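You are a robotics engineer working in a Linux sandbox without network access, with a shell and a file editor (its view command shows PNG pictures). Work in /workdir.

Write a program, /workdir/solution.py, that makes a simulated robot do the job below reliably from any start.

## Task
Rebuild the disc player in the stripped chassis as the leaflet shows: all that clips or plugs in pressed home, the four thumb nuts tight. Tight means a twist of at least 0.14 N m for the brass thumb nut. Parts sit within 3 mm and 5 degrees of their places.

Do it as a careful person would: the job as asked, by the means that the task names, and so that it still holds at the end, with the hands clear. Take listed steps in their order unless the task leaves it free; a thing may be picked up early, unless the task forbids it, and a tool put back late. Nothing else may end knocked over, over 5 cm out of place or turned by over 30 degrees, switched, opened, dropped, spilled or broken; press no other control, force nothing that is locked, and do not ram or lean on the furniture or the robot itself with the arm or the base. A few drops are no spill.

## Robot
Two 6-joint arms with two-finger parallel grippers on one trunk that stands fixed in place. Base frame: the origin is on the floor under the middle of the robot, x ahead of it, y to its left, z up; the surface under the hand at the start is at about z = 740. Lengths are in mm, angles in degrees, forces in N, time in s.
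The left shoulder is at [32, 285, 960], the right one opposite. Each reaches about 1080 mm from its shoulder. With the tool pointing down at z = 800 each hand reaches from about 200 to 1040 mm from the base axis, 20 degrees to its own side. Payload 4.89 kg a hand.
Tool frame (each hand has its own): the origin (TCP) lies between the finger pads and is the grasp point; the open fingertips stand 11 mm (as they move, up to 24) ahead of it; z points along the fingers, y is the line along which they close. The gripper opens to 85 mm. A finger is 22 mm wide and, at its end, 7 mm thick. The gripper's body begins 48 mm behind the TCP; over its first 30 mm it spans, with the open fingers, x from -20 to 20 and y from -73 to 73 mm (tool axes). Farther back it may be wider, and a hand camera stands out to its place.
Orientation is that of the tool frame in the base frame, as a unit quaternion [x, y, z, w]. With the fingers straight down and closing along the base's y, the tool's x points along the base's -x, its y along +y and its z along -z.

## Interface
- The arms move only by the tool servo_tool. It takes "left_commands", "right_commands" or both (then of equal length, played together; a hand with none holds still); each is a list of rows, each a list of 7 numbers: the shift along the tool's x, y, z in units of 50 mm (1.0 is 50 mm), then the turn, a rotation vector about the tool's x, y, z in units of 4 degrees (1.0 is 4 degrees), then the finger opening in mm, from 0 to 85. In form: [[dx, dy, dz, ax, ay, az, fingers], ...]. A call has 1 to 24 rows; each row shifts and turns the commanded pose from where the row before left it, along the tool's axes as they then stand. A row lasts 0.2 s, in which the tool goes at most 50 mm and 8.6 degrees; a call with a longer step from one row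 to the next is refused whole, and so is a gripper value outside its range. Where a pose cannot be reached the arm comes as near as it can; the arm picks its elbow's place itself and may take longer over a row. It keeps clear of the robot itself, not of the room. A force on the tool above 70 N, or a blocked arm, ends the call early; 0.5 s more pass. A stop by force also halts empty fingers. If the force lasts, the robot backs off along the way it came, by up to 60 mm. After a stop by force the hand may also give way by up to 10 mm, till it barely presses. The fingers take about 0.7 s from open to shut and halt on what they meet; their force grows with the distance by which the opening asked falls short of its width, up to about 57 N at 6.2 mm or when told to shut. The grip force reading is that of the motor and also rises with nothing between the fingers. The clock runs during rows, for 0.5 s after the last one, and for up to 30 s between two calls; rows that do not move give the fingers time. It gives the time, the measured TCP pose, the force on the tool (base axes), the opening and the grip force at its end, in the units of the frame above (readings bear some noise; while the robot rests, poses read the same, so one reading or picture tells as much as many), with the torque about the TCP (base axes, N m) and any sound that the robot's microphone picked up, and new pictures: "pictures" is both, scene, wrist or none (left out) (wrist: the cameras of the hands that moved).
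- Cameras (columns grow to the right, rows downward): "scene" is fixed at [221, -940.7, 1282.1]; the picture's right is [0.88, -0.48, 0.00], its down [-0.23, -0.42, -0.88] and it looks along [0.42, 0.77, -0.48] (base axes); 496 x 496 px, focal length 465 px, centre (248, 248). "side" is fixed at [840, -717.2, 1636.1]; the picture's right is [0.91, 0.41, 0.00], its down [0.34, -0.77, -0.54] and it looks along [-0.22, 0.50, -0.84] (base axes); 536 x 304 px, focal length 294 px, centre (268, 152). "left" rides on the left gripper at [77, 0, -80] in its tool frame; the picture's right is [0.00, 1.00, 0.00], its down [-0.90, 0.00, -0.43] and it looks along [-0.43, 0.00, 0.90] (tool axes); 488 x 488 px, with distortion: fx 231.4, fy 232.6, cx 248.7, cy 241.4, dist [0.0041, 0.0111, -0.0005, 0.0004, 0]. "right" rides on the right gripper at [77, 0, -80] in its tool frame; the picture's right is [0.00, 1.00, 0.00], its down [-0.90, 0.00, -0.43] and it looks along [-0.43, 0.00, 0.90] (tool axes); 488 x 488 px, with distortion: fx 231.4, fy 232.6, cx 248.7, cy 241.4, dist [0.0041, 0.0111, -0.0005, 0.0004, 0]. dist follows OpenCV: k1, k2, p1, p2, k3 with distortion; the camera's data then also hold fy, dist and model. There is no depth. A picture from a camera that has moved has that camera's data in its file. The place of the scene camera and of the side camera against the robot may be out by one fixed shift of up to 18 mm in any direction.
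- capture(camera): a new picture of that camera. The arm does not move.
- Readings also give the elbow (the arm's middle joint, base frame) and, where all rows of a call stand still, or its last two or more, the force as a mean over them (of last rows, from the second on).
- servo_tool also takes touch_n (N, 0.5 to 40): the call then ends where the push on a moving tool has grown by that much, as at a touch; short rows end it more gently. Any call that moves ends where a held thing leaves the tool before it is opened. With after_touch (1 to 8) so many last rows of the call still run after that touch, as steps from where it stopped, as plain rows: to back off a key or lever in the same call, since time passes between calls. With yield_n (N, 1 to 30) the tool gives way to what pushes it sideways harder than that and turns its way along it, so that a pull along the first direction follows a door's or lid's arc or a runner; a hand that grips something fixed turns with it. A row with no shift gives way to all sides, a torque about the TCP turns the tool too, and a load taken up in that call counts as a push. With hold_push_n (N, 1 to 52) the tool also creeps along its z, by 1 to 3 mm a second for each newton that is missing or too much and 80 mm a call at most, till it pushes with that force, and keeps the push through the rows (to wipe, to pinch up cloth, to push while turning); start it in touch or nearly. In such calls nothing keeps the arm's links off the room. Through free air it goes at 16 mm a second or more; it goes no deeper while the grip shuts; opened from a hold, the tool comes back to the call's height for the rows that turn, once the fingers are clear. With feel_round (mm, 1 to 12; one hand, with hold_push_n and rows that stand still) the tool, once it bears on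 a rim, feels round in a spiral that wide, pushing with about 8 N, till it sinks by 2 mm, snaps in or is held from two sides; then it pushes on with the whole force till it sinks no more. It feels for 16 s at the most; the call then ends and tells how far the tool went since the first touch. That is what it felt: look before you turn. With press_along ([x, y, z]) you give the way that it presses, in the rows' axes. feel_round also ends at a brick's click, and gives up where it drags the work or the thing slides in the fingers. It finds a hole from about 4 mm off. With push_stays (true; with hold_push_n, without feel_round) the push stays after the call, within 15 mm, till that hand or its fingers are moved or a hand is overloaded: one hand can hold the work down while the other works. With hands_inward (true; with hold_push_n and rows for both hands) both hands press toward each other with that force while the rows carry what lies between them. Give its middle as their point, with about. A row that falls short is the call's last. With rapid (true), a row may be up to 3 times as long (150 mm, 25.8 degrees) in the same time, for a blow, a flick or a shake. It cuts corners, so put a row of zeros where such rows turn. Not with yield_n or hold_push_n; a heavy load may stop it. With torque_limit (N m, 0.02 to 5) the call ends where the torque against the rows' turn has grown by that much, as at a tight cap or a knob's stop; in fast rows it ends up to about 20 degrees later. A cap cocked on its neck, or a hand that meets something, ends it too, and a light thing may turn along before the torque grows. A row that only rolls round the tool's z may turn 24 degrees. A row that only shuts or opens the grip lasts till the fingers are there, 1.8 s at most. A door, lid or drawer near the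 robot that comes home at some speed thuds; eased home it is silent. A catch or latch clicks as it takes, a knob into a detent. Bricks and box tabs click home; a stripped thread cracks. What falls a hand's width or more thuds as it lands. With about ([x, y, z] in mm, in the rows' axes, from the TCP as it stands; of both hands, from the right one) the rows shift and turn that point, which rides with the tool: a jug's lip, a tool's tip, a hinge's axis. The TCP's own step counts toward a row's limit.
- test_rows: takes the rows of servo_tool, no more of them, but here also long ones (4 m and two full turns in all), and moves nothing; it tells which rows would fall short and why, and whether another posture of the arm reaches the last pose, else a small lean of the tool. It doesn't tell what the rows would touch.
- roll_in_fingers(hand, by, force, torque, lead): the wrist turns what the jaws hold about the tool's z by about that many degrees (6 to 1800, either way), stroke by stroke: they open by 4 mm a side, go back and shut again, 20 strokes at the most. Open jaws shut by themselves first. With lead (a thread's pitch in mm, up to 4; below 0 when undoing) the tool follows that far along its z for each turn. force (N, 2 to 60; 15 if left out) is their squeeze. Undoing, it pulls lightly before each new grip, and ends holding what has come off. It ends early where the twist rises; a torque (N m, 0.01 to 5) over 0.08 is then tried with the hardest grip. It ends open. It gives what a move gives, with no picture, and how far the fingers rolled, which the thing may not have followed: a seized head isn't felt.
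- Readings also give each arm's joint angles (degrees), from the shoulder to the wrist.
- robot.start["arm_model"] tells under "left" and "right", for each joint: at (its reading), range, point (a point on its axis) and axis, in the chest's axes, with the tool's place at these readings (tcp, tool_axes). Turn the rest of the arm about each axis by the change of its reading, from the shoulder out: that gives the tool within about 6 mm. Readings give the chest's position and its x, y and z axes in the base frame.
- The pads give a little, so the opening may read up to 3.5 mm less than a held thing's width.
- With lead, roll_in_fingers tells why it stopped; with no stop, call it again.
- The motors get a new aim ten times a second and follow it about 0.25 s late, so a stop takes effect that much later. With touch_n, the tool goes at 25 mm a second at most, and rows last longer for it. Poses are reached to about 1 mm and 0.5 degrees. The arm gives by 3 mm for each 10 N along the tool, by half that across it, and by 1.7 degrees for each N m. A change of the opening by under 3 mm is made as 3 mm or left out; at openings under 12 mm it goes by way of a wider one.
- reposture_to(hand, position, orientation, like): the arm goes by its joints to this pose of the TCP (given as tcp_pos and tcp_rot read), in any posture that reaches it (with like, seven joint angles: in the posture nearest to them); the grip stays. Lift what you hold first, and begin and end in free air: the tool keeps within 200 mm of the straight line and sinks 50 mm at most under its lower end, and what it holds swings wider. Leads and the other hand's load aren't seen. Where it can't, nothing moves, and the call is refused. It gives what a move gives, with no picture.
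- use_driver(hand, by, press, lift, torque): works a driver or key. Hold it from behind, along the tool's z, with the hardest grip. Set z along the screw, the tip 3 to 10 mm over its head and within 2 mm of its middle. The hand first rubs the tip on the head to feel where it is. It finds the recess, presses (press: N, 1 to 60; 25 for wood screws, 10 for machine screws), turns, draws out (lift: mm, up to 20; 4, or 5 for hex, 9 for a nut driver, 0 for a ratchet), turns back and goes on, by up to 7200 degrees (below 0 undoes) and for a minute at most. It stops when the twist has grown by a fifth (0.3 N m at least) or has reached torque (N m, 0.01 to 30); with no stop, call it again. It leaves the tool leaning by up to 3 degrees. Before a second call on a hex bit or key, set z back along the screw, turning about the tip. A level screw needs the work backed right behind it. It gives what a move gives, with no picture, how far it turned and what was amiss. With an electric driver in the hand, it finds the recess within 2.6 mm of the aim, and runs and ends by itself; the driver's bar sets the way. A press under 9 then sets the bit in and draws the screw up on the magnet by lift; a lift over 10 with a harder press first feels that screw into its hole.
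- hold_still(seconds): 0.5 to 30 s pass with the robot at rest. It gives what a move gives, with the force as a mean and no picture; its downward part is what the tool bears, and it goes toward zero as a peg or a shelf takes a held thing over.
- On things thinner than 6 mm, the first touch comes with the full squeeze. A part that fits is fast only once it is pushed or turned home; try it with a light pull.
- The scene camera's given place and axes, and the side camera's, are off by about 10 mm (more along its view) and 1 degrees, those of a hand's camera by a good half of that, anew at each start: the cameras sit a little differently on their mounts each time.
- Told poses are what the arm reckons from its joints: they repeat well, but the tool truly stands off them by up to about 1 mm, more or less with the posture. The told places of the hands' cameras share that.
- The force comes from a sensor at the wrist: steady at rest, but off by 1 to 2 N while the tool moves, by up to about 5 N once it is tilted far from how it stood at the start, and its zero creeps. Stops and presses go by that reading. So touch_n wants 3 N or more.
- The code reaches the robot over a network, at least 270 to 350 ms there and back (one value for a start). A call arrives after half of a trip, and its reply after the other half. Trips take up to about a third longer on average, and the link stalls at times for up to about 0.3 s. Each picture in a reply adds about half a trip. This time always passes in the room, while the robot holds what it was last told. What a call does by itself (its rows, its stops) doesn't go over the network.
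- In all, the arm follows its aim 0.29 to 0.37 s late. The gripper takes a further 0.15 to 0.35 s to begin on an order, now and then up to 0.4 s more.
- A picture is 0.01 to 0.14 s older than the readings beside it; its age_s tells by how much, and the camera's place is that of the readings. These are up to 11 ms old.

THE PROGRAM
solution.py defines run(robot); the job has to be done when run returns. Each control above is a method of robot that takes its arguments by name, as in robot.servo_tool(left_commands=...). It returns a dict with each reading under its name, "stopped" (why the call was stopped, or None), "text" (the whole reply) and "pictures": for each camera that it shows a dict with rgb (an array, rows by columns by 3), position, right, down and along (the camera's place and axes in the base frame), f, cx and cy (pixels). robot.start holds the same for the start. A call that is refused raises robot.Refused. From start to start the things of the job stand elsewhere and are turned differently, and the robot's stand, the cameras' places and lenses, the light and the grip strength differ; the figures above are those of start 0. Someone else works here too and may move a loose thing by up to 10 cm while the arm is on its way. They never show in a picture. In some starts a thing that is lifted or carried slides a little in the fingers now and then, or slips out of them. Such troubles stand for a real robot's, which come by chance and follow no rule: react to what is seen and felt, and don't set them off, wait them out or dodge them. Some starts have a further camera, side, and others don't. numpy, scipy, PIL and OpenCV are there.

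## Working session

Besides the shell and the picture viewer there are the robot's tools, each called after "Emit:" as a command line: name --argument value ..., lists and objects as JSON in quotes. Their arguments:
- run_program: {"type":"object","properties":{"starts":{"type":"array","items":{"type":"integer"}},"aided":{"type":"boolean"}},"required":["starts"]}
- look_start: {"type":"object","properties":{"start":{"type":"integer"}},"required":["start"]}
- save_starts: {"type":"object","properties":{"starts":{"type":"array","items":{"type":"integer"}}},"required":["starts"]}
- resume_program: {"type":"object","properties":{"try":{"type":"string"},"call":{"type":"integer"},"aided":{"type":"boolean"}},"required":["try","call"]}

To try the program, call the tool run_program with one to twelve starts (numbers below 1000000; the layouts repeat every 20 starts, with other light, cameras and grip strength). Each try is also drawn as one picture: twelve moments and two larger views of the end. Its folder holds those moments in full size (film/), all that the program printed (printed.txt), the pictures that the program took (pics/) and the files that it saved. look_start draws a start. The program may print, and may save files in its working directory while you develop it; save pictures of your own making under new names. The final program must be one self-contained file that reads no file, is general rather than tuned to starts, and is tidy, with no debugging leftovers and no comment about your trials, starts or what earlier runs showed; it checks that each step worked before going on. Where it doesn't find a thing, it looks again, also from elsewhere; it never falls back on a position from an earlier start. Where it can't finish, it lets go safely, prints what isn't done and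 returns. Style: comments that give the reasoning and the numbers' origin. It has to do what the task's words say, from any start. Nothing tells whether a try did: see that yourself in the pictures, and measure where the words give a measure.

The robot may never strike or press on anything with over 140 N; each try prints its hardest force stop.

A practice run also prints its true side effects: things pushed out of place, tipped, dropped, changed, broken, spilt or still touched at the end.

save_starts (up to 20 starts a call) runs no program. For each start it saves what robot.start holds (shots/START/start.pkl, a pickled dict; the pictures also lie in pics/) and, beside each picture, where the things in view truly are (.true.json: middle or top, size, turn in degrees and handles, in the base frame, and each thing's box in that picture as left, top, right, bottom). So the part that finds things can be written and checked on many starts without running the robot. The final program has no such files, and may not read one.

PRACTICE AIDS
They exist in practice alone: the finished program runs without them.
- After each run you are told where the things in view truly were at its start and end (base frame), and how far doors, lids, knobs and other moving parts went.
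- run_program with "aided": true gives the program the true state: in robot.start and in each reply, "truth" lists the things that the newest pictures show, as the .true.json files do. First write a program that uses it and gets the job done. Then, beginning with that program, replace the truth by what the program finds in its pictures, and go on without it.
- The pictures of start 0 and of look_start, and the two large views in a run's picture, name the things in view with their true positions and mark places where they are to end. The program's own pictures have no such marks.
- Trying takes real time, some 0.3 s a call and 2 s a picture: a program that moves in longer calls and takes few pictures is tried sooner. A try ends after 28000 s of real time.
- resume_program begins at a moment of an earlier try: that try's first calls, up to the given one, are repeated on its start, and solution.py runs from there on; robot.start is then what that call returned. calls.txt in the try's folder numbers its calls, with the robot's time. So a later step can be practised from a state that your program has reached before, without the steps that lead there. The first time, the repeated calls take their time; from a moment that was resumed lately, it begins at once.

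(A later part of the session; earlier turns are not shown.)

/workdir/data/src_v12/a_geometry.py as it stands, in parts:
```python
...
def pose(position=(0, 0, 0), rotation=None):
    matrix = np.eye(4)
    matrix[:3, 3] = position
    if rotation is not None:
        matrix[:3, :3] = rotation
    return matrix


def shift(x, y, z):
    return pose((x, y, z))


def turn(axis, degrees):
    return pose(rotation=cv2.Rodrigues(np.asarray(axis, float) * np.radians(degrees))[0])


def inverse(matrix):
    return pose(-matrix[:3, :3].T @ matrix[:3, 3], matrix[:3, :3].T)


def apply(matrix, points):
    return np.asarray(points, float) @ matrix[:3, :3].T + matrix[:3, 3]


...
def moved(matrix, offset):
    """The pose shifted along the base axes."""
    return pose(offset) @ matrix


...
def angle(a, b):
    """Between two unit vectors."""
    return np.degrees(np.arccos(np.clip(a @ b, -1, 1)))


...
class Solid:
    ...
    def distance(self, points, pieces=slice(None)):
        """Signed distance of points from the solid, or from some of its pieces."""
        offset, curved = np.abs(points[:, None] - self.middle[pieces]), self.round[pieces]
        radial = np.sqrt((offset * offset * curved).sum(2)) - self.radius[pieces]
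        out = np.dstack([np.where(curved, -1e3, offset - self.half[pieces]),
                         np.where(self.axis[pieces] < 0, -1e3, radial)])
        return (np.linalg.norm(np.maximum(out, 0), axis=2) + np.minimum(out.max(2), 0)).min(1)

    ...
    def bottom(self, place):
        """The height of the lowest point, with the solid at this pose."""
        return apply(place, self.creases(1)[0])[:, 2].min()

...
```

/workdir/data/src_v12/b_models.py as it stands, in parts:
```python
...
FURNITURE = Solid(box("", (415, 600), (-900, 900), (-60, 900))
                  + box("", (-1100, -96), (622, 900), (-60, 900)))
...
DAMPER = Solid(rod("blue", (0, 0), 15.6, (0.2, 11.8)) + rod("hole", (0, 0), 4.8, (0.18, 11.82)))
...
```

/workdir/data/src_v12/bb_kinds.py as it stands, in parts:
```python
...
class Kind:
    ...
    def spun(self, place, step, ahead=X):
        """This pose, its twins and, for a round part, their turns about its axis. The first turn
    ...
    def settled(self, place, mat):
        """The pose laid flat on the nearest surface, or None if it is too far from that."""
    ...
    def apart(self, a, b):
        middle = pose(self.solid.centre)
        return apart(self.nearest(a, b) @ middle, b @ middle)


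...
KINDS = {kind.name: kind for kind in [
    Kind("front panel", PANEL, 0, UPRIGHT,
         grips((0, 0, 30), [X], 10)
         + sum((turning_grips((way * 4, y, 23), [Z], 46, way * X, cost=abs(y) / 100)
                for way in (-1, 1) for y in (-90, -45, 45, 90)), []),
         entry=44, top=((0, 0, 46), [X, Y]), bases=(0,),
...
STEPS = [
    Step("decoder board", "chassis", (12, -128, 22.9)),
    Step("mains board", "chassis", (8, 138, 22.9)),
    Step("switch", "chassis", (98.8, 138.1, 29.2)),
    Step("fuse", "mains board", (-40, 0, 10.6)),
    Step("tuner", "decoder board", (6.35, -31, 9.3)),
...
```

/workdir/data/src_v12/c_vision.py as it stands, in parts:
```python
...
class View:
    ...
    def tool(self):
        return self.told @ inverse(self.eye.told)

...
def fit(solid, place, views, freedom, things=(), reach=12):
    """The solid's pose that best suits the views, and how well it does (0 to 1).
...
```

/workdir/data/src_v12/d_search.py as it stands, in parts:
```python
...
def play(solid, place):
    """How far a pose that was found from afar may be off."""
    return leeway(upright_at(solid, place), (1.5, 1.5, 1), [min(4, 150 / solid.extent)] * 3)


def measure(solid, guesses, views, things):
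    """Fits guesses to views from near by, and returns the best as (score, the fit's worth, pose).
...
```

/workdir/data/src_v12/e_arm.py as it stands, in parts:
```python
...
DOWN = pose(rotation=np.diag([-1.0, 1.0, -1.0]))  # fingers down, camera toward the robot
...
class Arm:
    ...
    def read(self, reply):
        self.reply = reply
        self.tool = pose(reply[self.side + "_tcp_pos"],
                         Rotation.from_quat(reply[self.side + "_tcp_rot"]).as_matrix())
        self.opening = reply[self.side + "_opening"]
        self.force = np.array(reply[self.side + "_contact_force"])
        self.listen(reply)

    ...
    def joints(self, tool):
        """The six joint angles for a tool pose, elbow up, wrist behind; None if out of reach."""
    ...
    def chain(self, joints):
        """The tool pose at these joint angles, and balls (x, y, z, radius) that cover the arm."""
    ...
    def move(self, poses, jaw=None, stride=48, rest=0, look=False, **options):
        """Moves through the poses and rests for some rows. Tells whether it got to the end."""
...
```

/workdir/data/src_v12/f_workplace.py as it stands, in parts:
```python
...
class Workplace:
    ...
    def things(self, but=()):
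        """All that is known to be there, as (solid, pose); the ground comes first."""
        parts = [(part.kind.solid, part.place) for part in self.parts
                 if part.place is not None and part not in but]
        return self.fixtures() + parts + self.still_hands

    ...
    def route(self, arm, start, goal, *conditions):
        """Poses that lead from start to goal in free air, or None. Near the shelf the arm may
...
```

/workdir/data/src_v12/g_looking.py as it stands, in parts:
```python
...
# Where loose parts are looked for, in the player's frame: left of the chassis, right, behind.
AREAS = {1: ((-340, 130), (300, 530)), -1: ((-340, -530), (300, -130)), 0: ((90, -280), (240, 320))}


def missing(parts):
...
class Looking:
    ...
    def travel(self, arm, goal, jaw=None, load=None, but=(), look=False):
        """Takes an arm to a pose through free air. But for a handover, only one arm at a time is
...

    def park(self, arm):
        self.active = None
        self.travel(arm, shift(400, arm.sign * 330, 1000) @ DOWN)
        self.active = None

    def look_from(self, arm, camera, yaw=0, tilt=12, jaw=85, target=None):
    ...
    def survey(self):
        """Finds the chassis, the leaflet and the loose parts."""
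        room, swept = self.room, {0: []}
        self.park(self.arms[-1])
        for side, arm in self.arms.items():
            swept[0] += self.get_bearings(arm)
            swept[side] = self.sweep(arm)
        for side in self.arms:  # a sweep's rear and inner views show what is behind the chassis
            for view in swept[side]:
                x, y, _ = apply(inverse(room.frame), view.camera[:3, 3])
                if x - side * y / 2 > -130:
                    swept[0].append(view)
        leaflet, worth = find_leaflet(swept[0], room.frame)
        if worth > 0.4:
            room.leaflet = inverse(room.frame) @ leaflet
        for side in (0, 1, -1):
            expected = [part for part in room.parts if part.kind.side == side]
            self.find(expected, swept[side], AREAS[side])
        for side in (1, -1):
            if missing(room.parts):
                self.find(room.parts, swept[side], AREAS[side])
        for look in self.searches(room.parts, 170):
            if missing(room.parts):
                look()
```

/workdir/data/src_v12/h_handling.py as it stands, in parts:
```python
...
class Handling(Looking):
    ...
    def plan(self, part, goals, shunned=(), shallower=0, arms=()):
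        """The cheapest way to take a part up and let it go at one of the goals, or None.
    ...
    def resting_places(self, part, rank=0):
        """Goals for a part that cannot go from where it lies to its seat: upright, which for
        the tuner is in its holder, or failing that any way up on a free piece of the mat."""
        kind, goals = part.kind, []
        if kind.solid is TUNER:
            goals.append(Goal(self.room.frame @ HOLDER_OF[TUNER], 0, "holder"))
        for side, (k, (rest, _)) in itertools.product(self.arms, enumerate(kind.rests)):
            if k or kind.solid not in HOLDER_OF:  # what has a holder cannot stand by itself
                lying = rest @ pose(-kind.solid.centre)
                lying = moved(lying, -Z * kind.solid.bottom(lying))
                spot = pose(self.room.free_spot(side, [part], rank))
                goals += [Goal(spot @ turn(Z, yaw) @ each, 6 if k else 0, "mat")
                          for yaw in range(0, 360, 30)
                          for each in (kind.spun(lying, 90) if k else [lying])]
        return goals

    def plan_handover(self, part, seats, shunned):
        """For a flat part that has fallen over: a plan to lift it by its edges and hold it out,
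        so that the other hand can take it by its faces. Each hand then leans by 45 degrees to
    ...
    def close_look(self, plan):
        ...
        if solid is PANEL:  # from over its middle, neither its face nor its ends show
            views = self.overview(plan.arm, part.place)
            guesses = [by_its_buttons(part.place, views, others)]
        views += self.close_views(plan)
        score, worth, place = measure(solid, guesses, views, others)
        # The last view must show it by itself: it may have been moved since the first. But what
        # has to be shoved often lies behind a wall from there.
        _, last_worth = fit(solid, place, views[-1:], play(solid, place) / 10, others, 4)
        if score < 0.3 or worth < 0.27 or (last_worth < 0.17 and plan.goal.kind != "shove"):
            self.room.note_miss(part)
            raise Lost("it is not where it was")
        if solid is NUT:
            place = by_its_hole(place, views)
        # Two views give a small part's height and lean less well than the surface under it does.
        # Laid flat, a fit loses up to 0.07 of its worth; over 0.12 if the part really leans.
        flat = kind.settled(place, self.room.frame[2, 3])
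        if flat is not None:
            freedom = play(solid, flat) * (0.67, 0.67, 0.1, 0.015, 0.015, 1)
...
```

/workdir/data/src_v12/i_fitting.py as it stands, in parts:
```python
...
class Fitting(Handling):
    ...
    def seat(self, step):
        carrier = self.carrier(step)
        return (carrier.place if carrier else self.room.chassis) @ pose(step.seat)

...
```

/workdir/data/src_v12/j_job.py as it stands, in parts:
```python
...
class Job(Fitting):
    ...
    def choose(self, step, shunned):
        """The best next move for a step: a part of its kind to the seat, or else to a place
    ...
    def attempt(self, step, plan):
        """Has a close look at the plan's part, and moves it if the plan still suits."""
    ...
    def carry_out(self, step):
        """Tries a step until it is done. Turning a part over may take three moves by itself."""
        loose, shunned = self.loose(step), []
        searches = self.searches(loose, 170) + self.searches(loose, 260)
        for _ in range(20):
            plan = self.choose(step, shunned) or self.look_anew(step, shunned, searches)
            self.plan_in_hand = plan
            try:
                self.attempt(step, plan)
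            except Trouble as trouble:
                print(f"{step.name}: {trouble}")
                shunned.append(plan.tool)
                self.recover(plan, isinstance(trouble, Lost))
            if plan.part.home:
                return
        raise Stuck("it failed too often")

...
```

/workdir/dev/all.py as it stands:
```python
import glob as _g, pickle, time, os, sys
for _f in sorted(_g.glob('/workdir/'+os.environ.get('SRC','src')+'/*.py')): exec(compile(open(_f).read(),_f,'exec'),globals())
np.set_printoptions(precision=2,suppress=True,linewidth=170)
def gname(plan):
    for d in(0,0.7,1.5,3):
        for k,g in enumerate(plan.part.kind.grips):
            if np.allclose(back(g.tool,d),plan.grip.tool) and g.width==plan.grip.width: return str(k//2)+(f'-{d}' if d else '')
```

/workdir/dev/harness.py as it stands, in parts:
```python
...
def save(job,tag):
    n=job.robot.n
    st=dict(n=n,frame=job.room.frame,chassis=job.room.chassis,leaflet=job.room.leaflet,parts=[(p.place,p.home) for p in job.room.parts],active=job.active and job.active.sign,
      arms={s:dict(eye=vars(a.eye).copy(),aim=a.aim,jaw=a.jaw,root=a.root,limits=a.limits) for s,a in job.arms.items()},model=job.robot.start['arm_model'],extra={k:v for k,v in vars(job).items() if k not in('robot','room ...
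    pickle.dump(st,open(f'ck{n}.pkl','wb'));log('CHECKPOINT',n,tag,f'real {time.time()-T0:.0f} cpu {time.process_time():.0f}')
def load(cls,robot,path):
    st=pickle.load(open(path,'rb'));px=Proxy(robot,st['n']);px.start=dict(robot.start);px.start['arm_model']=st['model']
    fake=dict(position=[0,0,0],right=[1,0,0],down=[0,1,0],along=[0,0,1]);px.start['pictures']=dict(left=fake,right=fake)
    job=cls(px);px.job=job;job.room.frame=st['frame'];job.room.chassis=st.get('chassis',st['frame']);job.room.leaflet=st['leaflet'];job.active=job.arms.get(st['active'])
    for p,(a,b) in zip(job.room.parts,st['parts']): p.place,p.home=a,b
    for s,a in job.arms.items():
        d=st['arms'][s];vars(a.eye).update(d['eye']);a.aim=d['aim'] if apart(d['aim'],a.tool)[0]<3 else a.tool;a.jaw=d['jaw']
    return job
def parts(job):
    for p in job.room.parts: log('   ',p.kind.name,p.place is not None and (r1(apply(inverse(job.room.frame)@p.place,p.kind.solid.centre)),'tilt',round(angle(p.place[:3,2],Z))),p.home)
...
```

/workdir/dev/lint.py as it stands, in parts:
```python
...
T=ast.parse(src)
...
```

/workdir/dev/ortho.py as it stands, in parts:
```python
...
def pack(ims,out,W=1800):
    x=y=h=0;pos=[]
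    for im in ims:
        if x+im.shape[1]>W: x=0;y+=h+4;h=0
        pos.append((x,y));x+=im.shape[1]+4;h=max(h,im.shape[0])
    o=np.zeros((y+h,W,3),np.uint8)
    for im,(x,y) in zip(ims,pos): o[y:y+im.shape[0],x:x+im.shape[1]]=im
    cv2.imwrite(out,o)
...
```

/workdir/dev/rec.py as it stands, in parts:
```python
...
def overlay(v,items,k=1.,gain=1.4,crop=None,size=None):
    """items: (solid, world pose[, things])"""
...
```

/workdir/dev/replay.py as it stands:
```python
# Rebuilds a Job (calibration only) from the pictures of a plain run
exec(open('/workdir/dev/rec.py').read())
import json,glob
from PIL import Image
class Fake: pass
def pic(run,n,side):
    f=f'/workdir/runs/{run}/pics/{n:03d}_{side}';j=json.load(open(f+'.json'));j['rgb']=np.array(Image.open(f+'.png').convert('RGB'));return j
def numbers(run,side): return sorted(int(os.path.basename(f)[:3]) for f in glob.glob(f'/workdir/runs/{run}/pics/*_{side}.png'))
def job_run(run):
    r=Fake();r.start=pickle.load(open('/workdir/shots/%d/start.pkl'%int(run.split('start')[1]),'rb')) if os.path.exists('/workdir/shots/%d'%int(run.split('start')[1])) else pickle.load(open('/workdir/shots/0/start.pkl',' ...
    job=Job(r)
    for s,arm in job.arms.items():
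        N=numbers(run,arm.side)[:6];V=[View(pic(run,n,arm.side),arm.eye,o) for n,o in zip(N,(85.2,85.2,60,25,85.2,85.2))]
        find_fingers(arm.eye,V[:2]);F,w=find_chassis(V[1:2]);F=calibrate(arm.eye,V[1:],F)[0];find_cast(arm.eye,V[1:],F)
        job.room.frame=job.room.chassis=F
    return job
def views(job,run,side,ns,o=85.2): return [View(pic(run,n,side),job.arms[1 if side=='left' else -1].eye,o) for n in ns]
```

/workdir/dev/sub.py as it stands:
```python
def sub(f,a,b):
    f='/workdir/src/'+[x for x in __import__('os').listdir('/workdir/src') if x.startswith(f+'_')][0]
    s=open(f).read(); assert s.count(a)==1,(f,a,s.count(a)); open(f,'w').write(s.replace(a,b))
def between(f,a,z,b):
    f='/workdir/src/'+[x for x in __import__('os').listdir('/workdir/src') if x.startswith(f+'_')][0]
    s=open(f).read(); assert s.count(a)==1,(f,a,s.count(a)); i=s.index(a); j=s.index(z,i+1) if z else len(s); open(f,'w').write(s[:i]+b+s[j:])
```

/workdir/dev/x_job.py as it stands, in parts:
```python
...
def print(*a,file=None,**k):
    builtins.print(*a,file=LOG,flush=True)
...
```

View /workdir/view/d204.png

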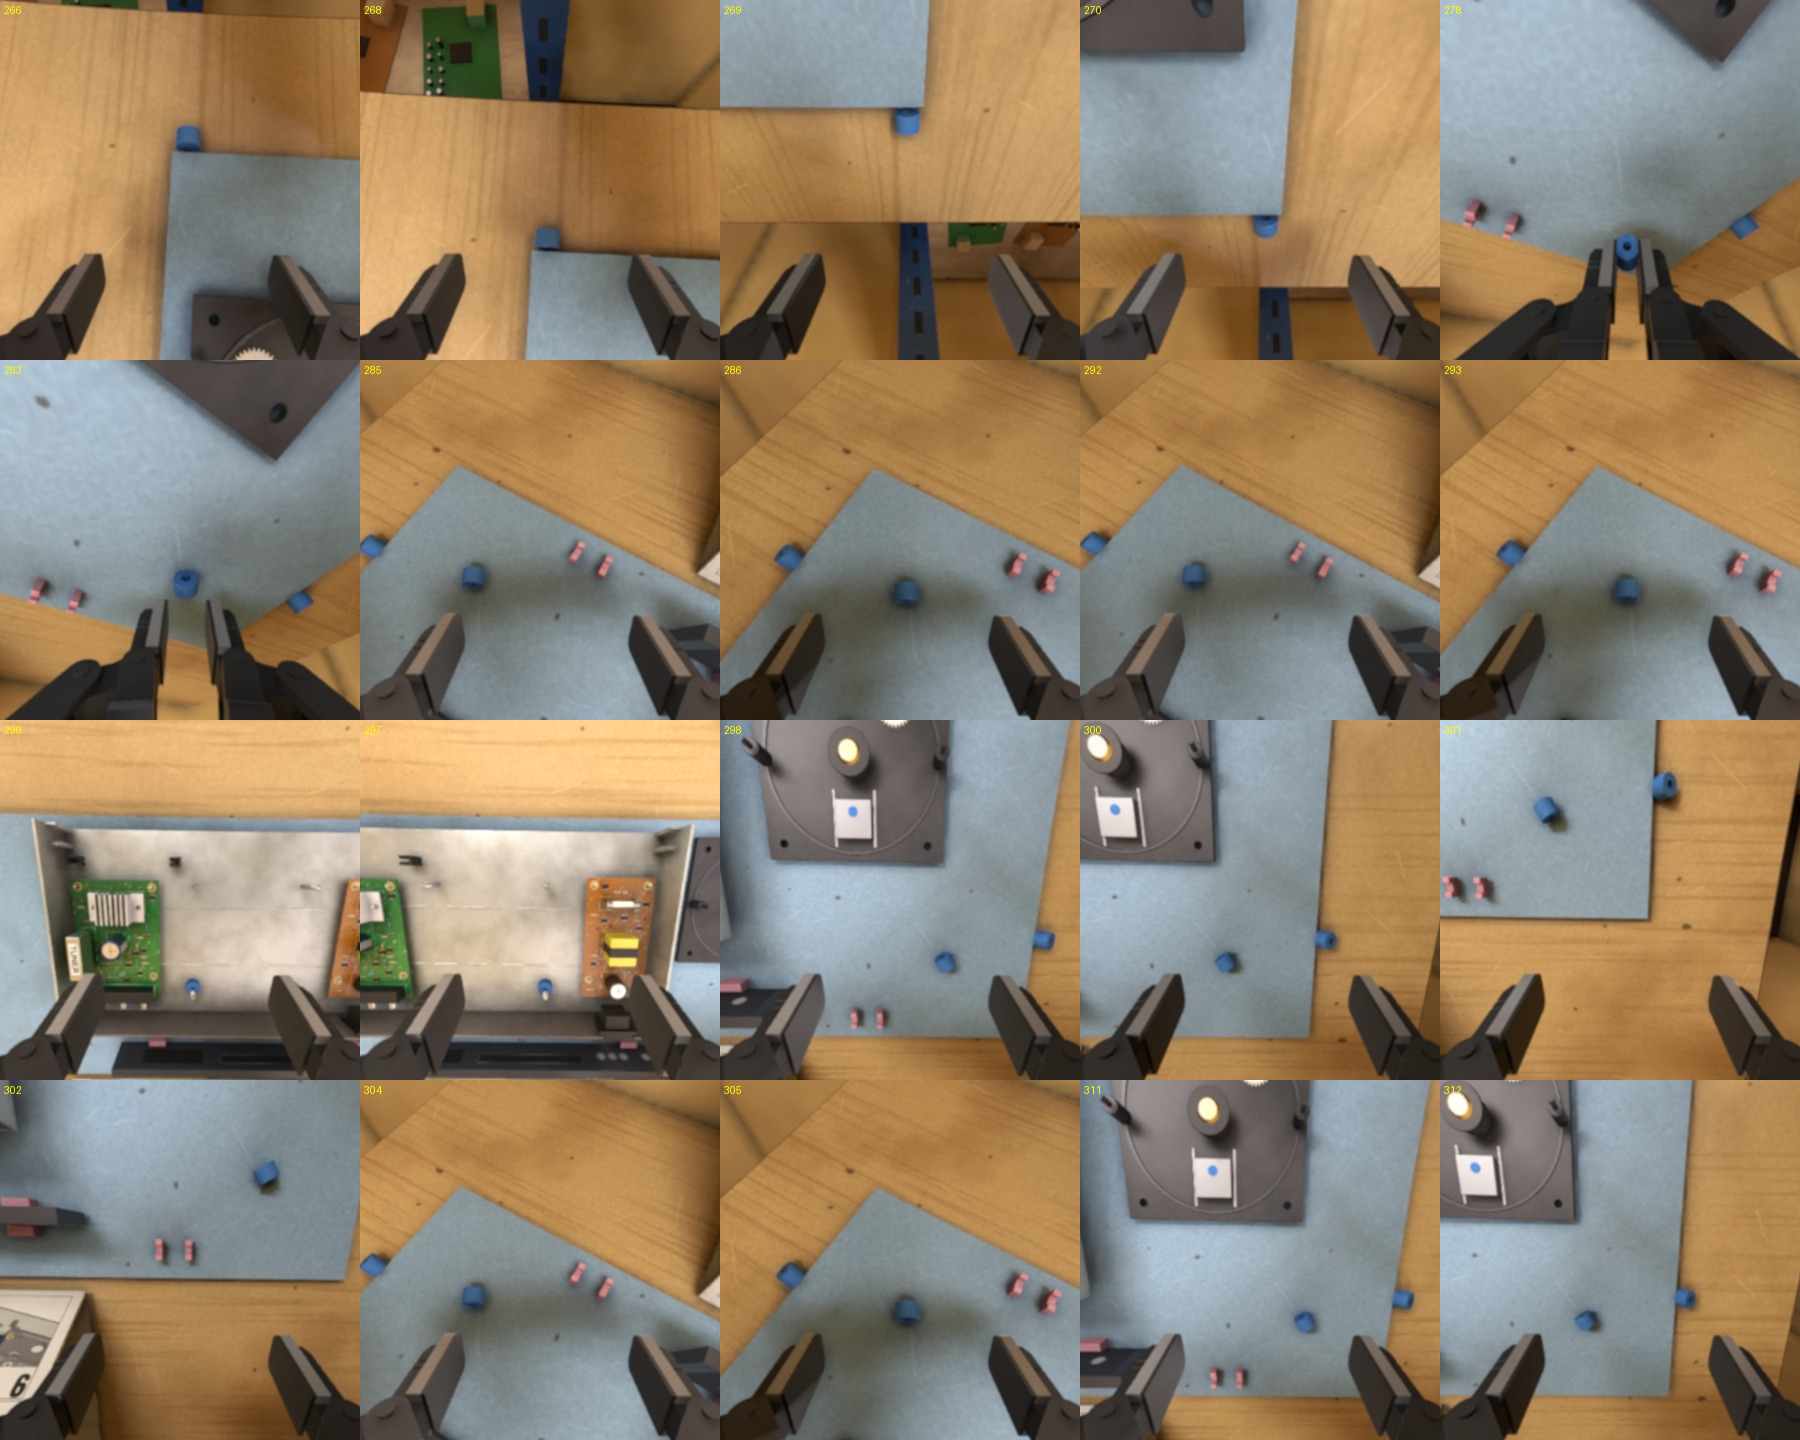

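```bash
cd /workdir && cat > /tmp/t204.py <<'E'
exec(open('/workdir/dev/replay.py').read())
run='061_start204';job=job_run(run);R=job.room;K=KINDS['damper']
for i in range(8): R.parts[i].place=job.seat(STEPS[i]);R.parts[i].home=True
R.parts[10].place=shift(597,210,748)
part=R.parts[8];ims=[]
L=shift(751,285,755)@turn(Z,120)@turn(X,90)@pose(-DAMPER.centre)
for ns in ((285,286),(292,293),(304,305),(315,316),(327,328)):
    V=views(job,run,'left',ns);part.place=L
    s,w,p=measure(DAMPER,[part.place],V,[]);flat=K.settled(p,R.frame[2,3])
    lw=[round(fit(DAMPER,p,[v],play(DAMPER,p)/10,[],4)[1],2) for v in V]
    print(ns,'score',round(s,2),'worth',round(w,2),lw,apply(p,DAMPER.centre).round(1),p[:3,2].round(2),'bottom',round(DAMPER.bottom(p)-R.frame[2,3],1),flat is not None,end=' ')
    ims+=[overlay(v,[(DAMPER,p)],crop=14,size=280) for v in V]
    if flat is not None:
        fl,fw=fit(DAMPER,flat,V,play(DAMPER,flat)*(0.67,0.67,0.1,0.015,0.015,1),[],6);print(round(fw,2),end=' ')
        if fw>w-.09: p=fl
    part.place=p;sh=[]
    for k in range(4):
        pl=job.choose(STEPS[8],sh);print(f'[{pl.goal.kind}{pl.goal.cost} {pl.cost:.1f} lean{angle(pl.tool[:3,2],-Z):.0f}]',end='');sh.append(pl.tool)
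    print()
pack(ims)
E
python3 /tmp/t204.py; grep -n "class Edges" -A62 src/c_vision.py; grep -n "^def worth_of" -A14 src/c_vision.py; grep -n "^def likeness" -A32 src/d_search.py;  grep -n "^def examine" -A22 src/d_search.py
```

```text
(285, 286) score 0.49 worth 0.25 [np.float64(0.29), np.float64(0.21)] [748.1 284.8 755.3] [0.87 0.49 0.02] bottom 0.4 True 0.25 [mat0 2.5 lean45][mat0 3.8 lean45][mat0 4.2 lean45][mat0 4.5 lean45]
(292, 293) score 0.52 worth 0.31 [np.float64(0.33), np.float64(0.27)] [749.6 285.9 754.7] [0.84 0.48 0.26] bottom -1.3 False [mat0 2.0 lean30][mat0 3.6 lean30][mat0 4.0 lean30][mat0 5.6 lean30]
(304, 305) score 0.5 worth 0.27 [np.float64(0.3), np.float64(0.24)] [748.3 284.6 755.1] [0.87 0.5  0.03] bottom 0.2 True 0.26 [mat0 2.5 lean45][mat0 3.8 lean45][mat0 4.2 lean45][mat0 4.5 lean45]
(315, 316) score 0.61 worth 0.41 [np.float64(0.36), np.float64(0.45)] [748.9 284.7 755.9] [0.87 0.5  0.06] bottom 0.9 True 0.41 [mat0 3.8 lean45][mat0 5.8 lean45][mat6 6.9 lean0][mat6 7.0 lean0]
(327, 328) score 0.61 worth 0.4 [np.float64(0.4), np.float64(0.41)] [752.  285.7 754.9] [ 0.87  0.49 -0.01] bottom 0.1 True 0.41 [mat0 3.8 lean45][mat0 5.8 lean45][mat6 6.9 lean0][mat6 7.0 lean0]
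107:class Edges:
108-    """The edges that a solid should show in a view, and the contrast found across each.
109-
110-    place is the solid's pose in the camera's frame; hiders are (solid, pose) in that frame too.
111-    strength[i, k] tells how much of an edge lies offsets[k] pixels beside point i, and
112-    slope[i] how far that point's image moves across the edge for each unit of a twist()."""
113-
114-    def __init__(self, view, solid, place, hiders, reach, spacing):
115-        points, tangents = solid.outline(inverse(place)[:3, 3], spacing)
116-        seen = apply(place, points)
117-        keep = view.shows(seen, hiders)
118-        self.points, seen = points[keep], seen[keep]
119-        if not keep.any():
120-            return
121-        self.pixels = view.project(seen)
122-        motion = np.stack([view.project(seen + 0.01 * axis) - self.pixels
123-                           for axis in place[:3, :3].T], axis=1) / 0.01
124-        along = unit(np.einsum("nk,nkp->np", tangents[keep], motion))
125-        self.normals = along[:, ::-1] * (1, -1)
126-        push = np.einsum("nkp,np->nk", motion, self.normals)
127-        self.slope = np.hstack([push, np.radians(np.cross(self.points, push))])
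128-        # Colour profiles in half-pixel steps, on three lines side by side to tame the grain.
129-        steps = np.arange(-reach - 1, reach + 1.1, 0.5)
130-        self.offsets = steps[1:-1]
131-        lines = (self.pixels[:, None, None] + np.array([-1.3, 0, 1.3])[:, None, None]
132-                 * along[:, None, None] + steps[:, None] * self.normals[:, None, None])
133-        colour = view.colours(lines)
134-        profile = colour.mean(1)
135-        self.contrast = np.linalg.norm(profile[:, 2:] - profile[:, :-2], axis=2)
136-        uneven = np.linalg.norm(colour[:, 2] - colour[:, 0], axis=2)[:, 1:-1] / 2.6
137-        # Saturating at about 10 levels a pixel keeps a glint from outvoting a faint true edge.
138-        clear = np.maximum(self.contrast - uneven - 1.5, 0)
139-        self.strength = clear / (clear + 10)
140-
141-    def __len__(self):
142-        return len(self.points)
143-
144-    def run_along(self, others):
145-        """Which of these points lie on one of the other edges, to 1.5 pixels and 25 degrees."""
146-        if not len(others):
147-            return []
148-        offsets = self.pixels[:, None] - others.pixels
149-        nearest = (offsets ** 2).sum(2).argmin(1)
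150-        offset, normals = offsets[np.arange(len(self)), nearest], others.normals[nearest]
151-        return ((np.abs((offset * normals).sum(1)) < 1.5) & (np.linalg.norm(offset, axis=1) < 4)
152-                & (np.abs((self.normals * normals).sum(1)) > 0.9))
153-
154-    def nearest(self, expected, width):
155-        """For each point, the offset of the likeliest edge near the expected one, and a weight."""
156-        c = self.contrast
157-        peak = (c[:, 1:-1] >= c[:, :-2]) & (c[:, 1:-1] > c[:, 2:])
158-        bend = np.minimum(c[:, :-2] - 2 * c[:, 1:-1] + c[:, 2:], -1e-6)
159-        where = self.offsets[1:-1] + 0.25 * np.clip((c[:, :-2] - c[:, 2:]) / bend, -1, 1)
160-        miss = (where - expected[:, None]) / width
161-        worth = peak * self.strength[:, 1:-1] / (1 + miss ** 2) ** 2
162-        each, best = np.arange(len(c)), worth.argmax(1)
163-        return where[each, best], worth[each, best]
164-
165-
166-def worth_of(sets, slopes, step):
167-    """From 0 to 1: how much contrast lies within about a pixel of the edges after this step."""
168-    weights = [edges.nearest(slope @ step, 1.2)[1] for edges, slope in zip(sets, slopes)]
169-    return np.concatenate(weights).mean()
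166:def worth_of(sets, slopes, step):
167-    """From 0 to 1: how much contrast lies within about a pixel of the edges after this step."""
168-    weights = [edges.nearest(slope @ step, 1.2)[1] for edges, slope in zip(sets, slopes)]
169-    return np.concatenate(weights).mean()
170-
171-
172-def best_step(sets, slopes, start):
173-    """The step, a few units from start at most, that lays the edges on the most contrast.
174-
175-    A random search that narrows on its best tries, so that no single wrong edge can trap it."""
176-    strength, slope = np.vstack([edges.strength for edges in sets]), np.vstack(slopes)
177-    random = np.random.default_rng(0)
178-    few = random.permutation(len(slope))[:500]
179-    strength, slope = strength[few], slope[few]
180-    ridge = strength - cv2.blur(strength, (17, 1), borderType=cv2.BORDER_REFLECT)
44:def likeness(solid, place, views, things):
45-    """How well the pictures show the solid's colours at this pose and not round it, -1 to 1.
46-    Small patches count for more than their share: it is they that tell a part's ends apart."""
47-    found, around = {}, []
48-    for view in views:
49-        local, hiders = inverse(view.camera) @ place, view.hiders(things)
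50-        points, material, beside = surface(solid, inverse(local)[:3, 3], 700, 5)
51-        seen, beside = apply(local, points), apply(local, beside)
52-        shown = view.shows(seen, hiders)
53-        for name in set(material[shown]) & set(TONES):
54-            tones = view.tones(seen[shown & (material == name)])
55-            found.setdefault(name, []).extend(tone_match(tones, name))
56-        # Only bare ground counts as what is round it, so these rays are followed to their end.
57-        standing = [each for each in hiders if each[0] is not GROUND]
58-        beside = beside[view.shows(1e3 * beside, standing)]
59-        if len(beside) and found:
60-            commonest = max(found, key=lambda name: len(found[name]))
61-            around.extend(tone_match(view.tones(beside), commonest))
62-    if not found:
63-        return 0.0
64-    own = np.average([np.mean(each) for each in found.values()],
65-                     weights=[len(each) ** 0.5 for each in found.values()])
66-    return own - (np.mean(np.maximum(around, 0)) if around else 0)
67-
68-
69-class Relief:
70-    """Edges and colours at each cell of a grid over the bench, level by level, as the mean of
71-    all views that see the cell. What really lies at a level agrees between views; the rest
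72-    smears out. area holds the grid's corners in the frame, whose z is the mat's top."""
73-
74-    LEVEL, SIDES, RIM = 4, 12, 40  # mm between levels; directions of edges; spare cells all round
75-    BARRED = -15000  # less than a template's 122 points can make up
76-
226:def examine(kind, place, views, things):
227-    """Fits a rough pose to the views. Returns how much it then looks like the part, and the pose.
228-    What reaches into the bench or another thing is no part, however like it looks."""
229-    solid = kind.solid
230-    views, lean = best_views(views, solid, place, things, 5), min(10, 400 / solid.extent)
231-    for _ in range(2):
232-        freedom = leeway(upright_at(solid, place), (2, 2, 2), (lean, lean, lean / 2))
233-        place, worth = fit(solid, place, views, freedom, things, reach=9)
234-    overlap = -min(solid.bottom(place) - BENCH, *(clearance((solid, place), each, -2.5)
235-                   for each in things if each[0] not in (HOLDERS, LEAFLET)))
236-    score = worth + 0.3 * likeness(solid, place, views, things) - 0.08 * (overlap - 2.5)
237-    return score * max(firmness(kind, place, views, things), 0.3), place
238-
239-
240-def jostle(kind, score, place, views, things):
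241-    """Tries to better a doubtful find by fitting it from poses all round it."""
242-    solid, starts = kind.solid, kind.tumbled(place) if kind.spin is Z else ()
243-    if solid is PANEL:  # its long edges fit as well when it is shifted along them
244-        starts = [place @ shift(0, y, 0) for y in range(-60, 61, 12)]
245-    for start in starts:
246-        score, place = max((score, place), examine(kind, start, views, things), key=first)
247-    for step in np.random.default_rng(0).normal(size=(12, 6)) if kind.spin is not Z else ():
248-        freedom = leeway(upright_at(solid, place), (4, 4, 3), [min(14, 400 / solid.extent)] * 3)
```

View /workdir/view/a.png

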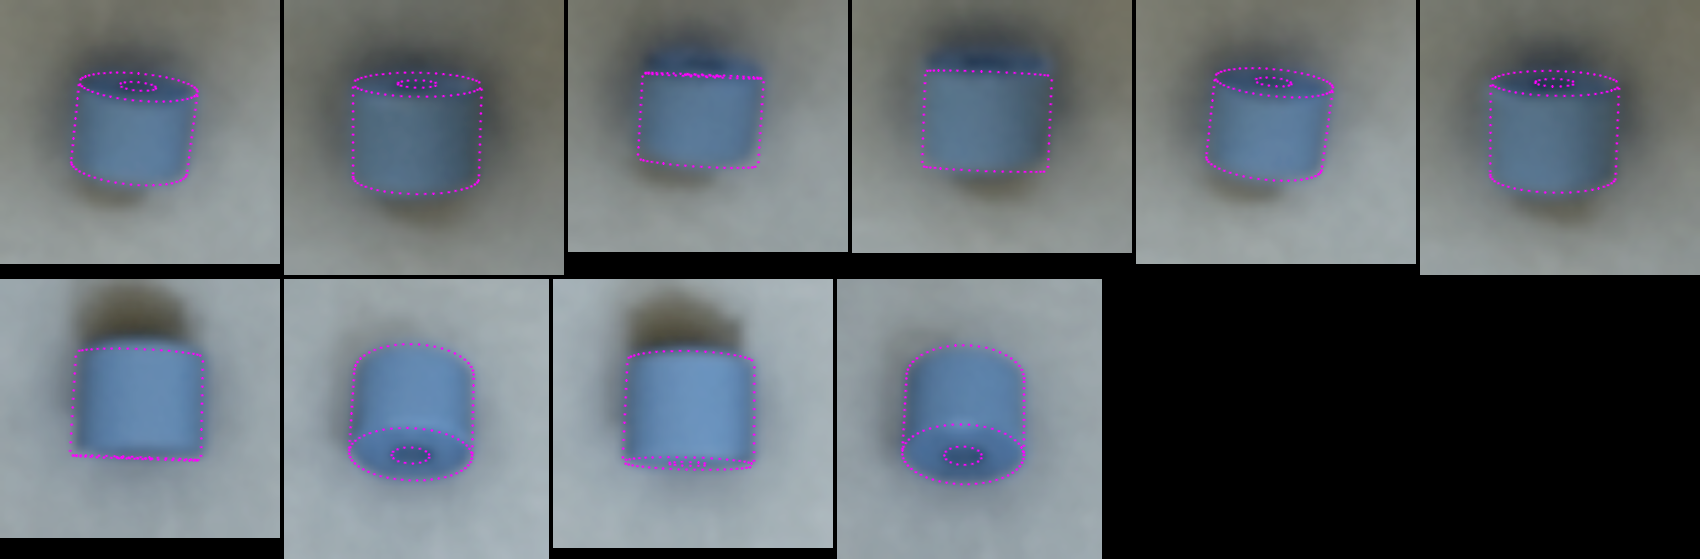

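```bash
cd /workdir && python3 -c "
from PIL import Image
import pickle
s=pickle.load(open('shots/193/start.pkl','rb'))
for k in s:
    if k.startswith(('left','right')): print(k,s[k])
W=Image.new('RGB',(1530,500));x=0
for c in ('left','scene','side'):
    im=Image.open(f'shots/193/pics/000_{c}.png');W.paste(im,(x,0));x+=im.width+4
W.save('view/s193.png')
"; cat dev/t_shelf.py | head -20
```

```text
left_tcp_pos [415.2, 609.2, 999.4]
left_tcp_rot [0.0, 1.0, -0.001, 0.0]
left_contact_force [0.0, 0.0, 0.0]
left_moment [0.0, 0.0, 0.0]
left_opening 85.1
left_finger_force 0.1
left_joint angles [-47.5, -12.1, 0.0, 122.0, 109.9, 90.0, -47.5]
left_elbow [4.9, 350.0, 1375.8]
right_tcp_pos [638.8, -225.5, 1002.2]
right_tcp_rot [0.0, 1.0, -0.001, 0.0]
right_contact_force [0.0, 0.0, 0.0]
right_moment [0.0, 0.0, 0.0]
right_opening 85.1
right_finger_force 0.0
right_joint angles [5.9, 16.9, 0.0, 91.3, 108.2, 90.1, 5.9]
right_elbow [181.9, -400.0, 1367.1]
exec(open('/workdir/dev/all.py').read())
from scipy.optimize import least_squares
np.set_printoptions(precision=1,suppress=True,linewidth=200)
fs=[]
for run in ('023_start44','023_start43'):
    for J,T,hit,root,F in pickle.load(open(f'/workdir/runs/{run}/probe.pkl','rb')):
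        if hit: fs.append(inverse(F)@pose(root)@turn(Z,-J[0])@turn(Y,J[1])@shift(0,0,425)@turn(Y,J[2]))
def gaps(p):
    xe,yf,r,c,R=p;out=[]
    for f in fs:
        d=lambda P:np.hypot(np.maximum(P[:,0]-xe,0),np.maximum(yf-P[:,1],0))+np.minimum(np.maximum(P[:,0]-xe,yf-P[:,1]),0)
        out.append([d(apply(f,np.linspace((0,-7,0),(0,-7,392),60))).min()-r,d(apply(f,[(0,c,392)])).min()-R])
    return np.array(out)
for fix in (None,622,630):
    g=lambda p:np.r_[gaps(p).min(1),(p[1]-fix) if fix else 0]
    s=least_squares(g,[-70,622,45,15,45]);print(s.x);print(gaps(s.x).T)
print()
def gaps(p):
    L,c,R,L0=p;out=[]
    for f in fs:
```

View /workdir/view/s193.png

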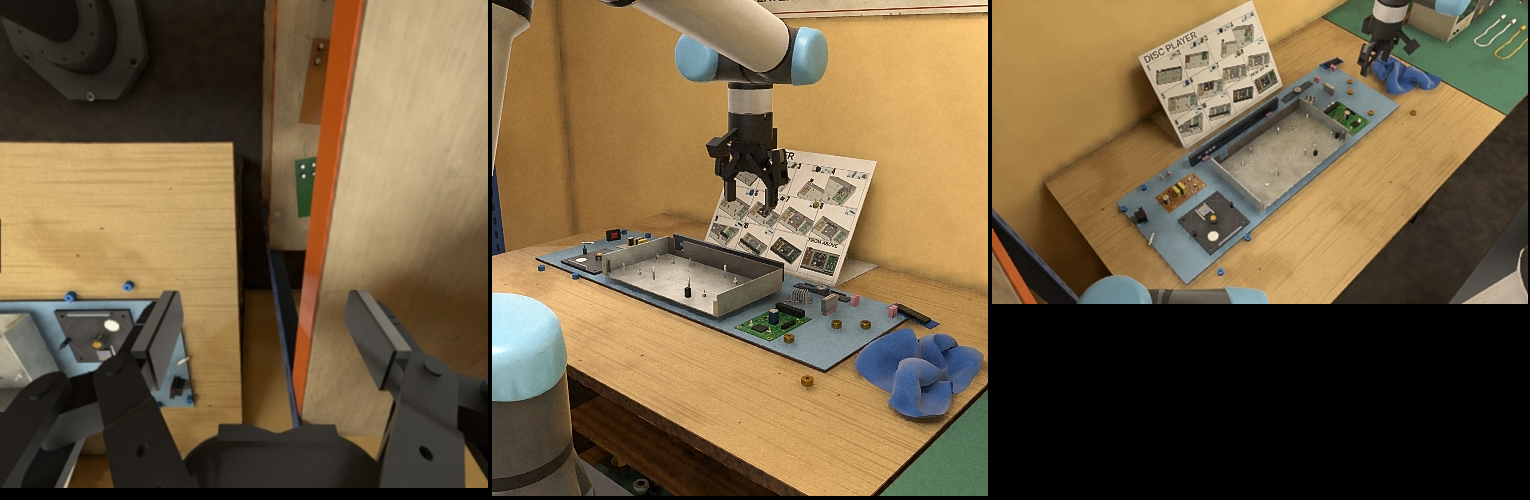

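```bash
cd /workdir && python3 - <<'E'
exec(open('dev/sub.py').read())
sub('g','''    def park(self, arm):
        self.active = None
        self.travel(arm, shift(400, arm.sign * 330, 1000) @ DOWN)
        self.active = None
''','''    def draw_in(self, arm):
        """A hand may start as far out as the shelf, from where the only way is straight in."""
        beyond = arm.sign * arm.aim[1, 3] - PARKED
        if beyond > 30:
            arm.move([moved(arm.aim, -arm.sign * beyond * Y)], stride=20, rest=1)

    def park(self, arm):
        self.active = None
        self.travel(arm, shift(400, arm.sign * PARKED, 1000) @ DOWN)
        self.active = None
''')
sub('g','''0: ((90, -280), (240, 320))}
''','''0: ((90, -280), (240, 320))}
PARKED = 330  # this far to its side, a hand is clear of the other arm and of the shelf
''')
sub('g','''        room, swept = self.room, {0: []}
''','''        room, swept = self.room, {0: []}
        for arm in self.arms.values():
            self.draw_in(arm)
''')
sub('h','''        if score < 0.3 or worth < 0.27 or (last_worth < 0.17 and plan.goal.kind != "shove"):
''','''        # In the hand's shadow its edges may be faint; its colours must then make up for that.
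        bar = 0.3 if worth > 0.27 else 0.45
        if score < bar or (last_worth < 0.17 and plan.goal.kind != "shove"):
''')
sub('h','''                          for each in (kind.spun(lying, 90) if k else [lying])]
        return goals
''','''                          for each in (kind.spun(lying, 90) if k else [lying])]
        # Laying it down as it already lies would gain nothing.
        return [goal for goal in goals
                if not goal.cost or max(kind.apart(goal.place, part.place)) > 20]
''')
sub('j','''                self.attempt(step, plan)
            except Trouble as trouble:
''','''                self.attempt(step, plan)
                if plan.goal.cost:  # a detour grows dearer with use, so that it cannot go in circles
                    shunned.append(plan.tool)
            except Trouble as trouble:
''')
E
cat > /tmp/t_st.py <<'E'
exec(open('/workdir/dev/all.py').read())
import glob
class Fake: pass
P={1:[],-1:[]}
for n in sorted(int(os.path.basename(d)) for d in glob.glob('/workdir/shots/*')):
    r=Fake();r.start=pickle.load(open(f'/workdir/shots/{n}/start.pkl','rb'));r.start.setdefault('text','')
    job=Job(r);R=job.room
    for s,goal in ((-1,shift(400,-330,1000)@DOWN),(1,shift(590,60,1040)@DOWN)):
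        arm=job.arms[s];P[s].append([*arm.aim[:3,3],apart(arm.aim,DOWN)[1],arm.opening])
        def mv(poses,arm=arm,**k):
            d=[]
            for t in np.linspace(0,1,8):
                j=arm.joints(arm.aim*(1-t)+poses[0]*t)
                if j is None: print(n,'no joints');continue
                b=arm.chain(j)[1];d.append(round((FURNITURE.distance(apply(inverse(R.frame),b[:,:3]))-b[:,3]).min()))
            if min(d)<60: print(n,arm.side,d)
            arm.aim=poses[0]
        j=arm.joints(arm.aim)
        if j is None or np.abs(j-np.delete(r.start[arm.side+'_joint angles'],2)).max()>2: print(n,'posture',j,r.start[arm.side+'_joint angles'])
        arm.move=mv;job.draw_in(arm)
        if not R.route(arm,arm.aim,goal,85,R.things()): print(n,arm.side,'NOWAY',arm.aim[:3,3])
for s in P: print(s,len(P[s]),np.percentile(P[s],[0,2,98,100],axis=0).round().T.tolist())
E
python3 /tmp/t204.py; python3 dev/lint.py
```

```text
(285, 286) score 0.49 worth 0.25 [np.float64(0.29), np.float64(0.21)] [748.1 284.8 755.3] [0.87 0.49 0.02] bottom 0.4 True 0.25 [mat0 2.5 lean45][mat0 3.8 lean45][mat0 4.2 lean45][mat0 4.5 lean45]
(292, 293) score 0.52 worth 0.31 [np.float64(0.33), np.float64(0.27)] [749.6 285.9 754.7] [0.84 0.48 0.26] bottom -1.3 False [mat0 2.0 lean30][mat0 3.6 lean30][mat0 4.0 lean30][mat0 5.6 lean30]
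(304, 305) score 0.5 worth 0.27 [np.float64(0.3), np.float64(0.24)] [748.3 284.6 755.1] [0.87 0.5  0.03] bottom 0.2 True 0.26 [mat0 2.5 lean45][mat0 3.8 lean45][mat0 4.2 lean45][mat0 4.5 lean45]
(315, 316) score 0.61 worth 0.41 [np.float64(0.36), np.float64(0.45)] [748.9 284.7 755.9] [0.87 0.5  0.06] bottom 0.9 True 0.41 [mat0 3.8 lean45][mat0 5.8 lean45][mat6 6.9 lean0][mat6 7.0 lean0]
(327, 328) score 0.61 worth 0.4 [np.float64(0.4), np.float64(0.41)] [752.  285.7 754.9] [ 0.87  0.49 -0.01] bottom 0.1 True 0.41 [mat0 3.8 lean45][mat0 5.8 lean45][mat6 6.9 lean0][mat6 7.0 lean0]
unused in_the_chassis {'relief'}
unused askew {'relief'}
layout                 if plan.goal.cost:  # a detour grows dearer with use, so that it cannot go in circles
```

Emit:
save_starts --starts '[1020,1021,1022,1023,1024,1025,1026,1027,1028,1029,1030,1031,1032,1033,1034,1035,1036,1037,1038,1039]'

```text
shots/1020: start.pkl, pics/000_scene.true.json, pics/000_right.true.json, pics/000_left.true.json, pics/000_side.true.json
shots/1021: start.pkl, pics/000_scene.true.json, pics/000_right.true.json, pics/000_left.true.json, pics/000_side.true.json
shots/1022: start.pkl, pics/000_scene.true.json, pics/000_right.true.json, pics/000_left.true.json, pics/000_side.true.json
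shots/1023: start.pkl, pics/000_scene.true.json, pics/000_right.true.json, pics/000_left.true.json, pics/000_side.true.json
shots/1024: start.pkl, pics/000_scene.true.json, pics/000_right.true.json, pics/000_left.true.json, pics/000_side.true.json
shots/1025: start.pkl, pics/000_scene.true.json, pics/000_right.true.json, pics/000_left.true.json, pics/000_side.true.json
shots/1026: start.pkl, pics/000_scene.true.json, pics/000_right.true.json, pics/000_left.true.json, pics/000_side.true.json
shots/1027: start.pkl, pics/000_scene.true.json, pics/000_right.true.json, pics/000_left.true.json, pics/000_side.true.json
shots/1028: start.pkl, pics/000_scene.true.json, pics/000_right.true.json, pics/000_left.true.json, pics/000_side.true.json
shots/1029: start.pkl, pics/000_scene.true.json, pics/000_right.true.json, pics/000_left.true.json, pics/000_side.true.json
shots/1030: start.pkl, pics/000_scene.true.json, pics/000_right.true.json, pics/000_left.true.json, pics/000_side.true.json
shots/1031: start.pkl, pics/000_scene.true.json, pics/000_right.true.json, pics/000_left.true.json, pics/000_side.true.json
shots/1032: start.pkl, pics/000_scene.true.json, pics/000_right.true.json, pics/000_left.true.json, pics/000_side.true.json
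shots/1033: start.pkl, pics/000_scene.true.json, pics/000_right.true.json, pics/000_left.true.json, pics/000_side.true.json
shots/1034: start.pkl, pics/000_scene.true.json, pics/000_right.true.json, pics/000_left.true.json, pics/000_side.true.json
shots/1035: start.pkl, pics/000_scene.true.json, pics/000_right.true.json, pics/000_left.true.json, pics/000_side.true.json
shots/1036: start.pkl, pics/000_scene.true.json, pics/000_right.true.json, pics/000_left.true.json, pics/000_side.true.json
shots/1037: start.pkl, pics/000_scene.true.json, pics/000_right.true.json, pics/000_left.true.json, pics/000_side.true.json
shots/1038: start.pkl, pics/000_scene.true.json, pics/000_right.true.json, pics/000_left.true.json, pics/000_side.true.json
shots/1039: start.pkl, pics/000_scene.true.json, pics/000_right.true.json, pics/000_left.true.json, pics/000_side.true.json
```

Emit:
save_starts --starts '[1053,1073,1093,1113,1133,1153,1173,1193,1056,1076,1096,1116,1051,1071,1091,1111,1059,1079,1099,1119]'

```text
shots/1053: start.pkl, pics/000_scene.true.json, pics/000_right.true.json, pics/000_left.true.json, pics/000_side.true.json
shots/1073: start.pkl, pics/000_scene.true.json, pics/000_right.true.json, pics/000_left.true.json, pics/000_side.true.json
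shots/1093: start.pkl, pics/000_scene.true.json, pics/000_right.true.json, pics/000_left.true.json, pics/000_side.true.json
shots/1113: start.pkl, pics/000_scene.true.json, pics/000_right.true.json, pics/000_left.true.json, pics/000_side.true.json
shots/1133: start.pkl, pics/000_scene.true.json, pics/000_right.true.json, pics/000_left.true.json, pics/000_side.true.json
shots/1153: start.pkl, pics/000_scene.true.json, pics/000_right.true.json, pics/000_left.true.json, pics/000_side.true.json
shots/1173: start.pkl, pics/000_scene.true.json, pics/000_right.true.json, pics/000_left.true.json, pics/000_side.true.json
shots/1193: start.pkl, pics/000_scene.true.json, pics/000_right.true.json, pics/000_left.true.json, pics/000_side.true.json
shots/1056: start.pkl, pics/000_scene.true.json, pics/000_right.true.json, pics/000_left.true.json, pics/000_side.true.json
shots/1076: start.pkl, pics/000_scene.true.json, pics/000_right.true.json, pics/000_left.true.json, pics/000_side.true.json
shots/1096: start.pkl, pics/000_scene.true.json, pics/000_right.true.json, pics/000_left.true.json, pics/000_side.true.json
shots/1116: start.pkl, pics/000_scene.true.json, pics/000_right.true.json, pics/000_left.true.json, pics/000_side.true.json
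shots/1051: start.pkl, pics/000_scene.true.json, pics/000_right.true.json, pics/000_left.true.json, pics/000_side.true.json
shots/1071: start.pkl, pics/000_scene.true.json, pics/000_right.true.json, pics/000_left.true.json, pics/000_side.true.json
shots/1091: start.pkl, pics/000_scene.true.json, pics/000_right.true.json, pics/000_left.true.json, pics/000_side.true.json
shots/1111: start.pkl, pics/000_scene.true.json, pics/000_right.true.json, pics/000_left.true.json, pics/000_side.true.json
shots/1059: start.pkl, pics/000_scene.true.json, pics/000_right.true.json, pics/000_left.true.json, pics/000_side.true.json
shots/1079: start.pkl, pics/000_scene.true.json, pics/000_right.true.json, pics/000_left.true.json, pics/000_side.true.json
shots/1099: start.pkl, pics/000_scene.true.json, pics/000_right.true.json, pics/000_left.true.json, pics/000_side.true.json
shots/1119: start.pkl, pics/000_scene.true.json, pics/000_right.true.json, pics/000_left.true.json, pics/000_side.true.json
```

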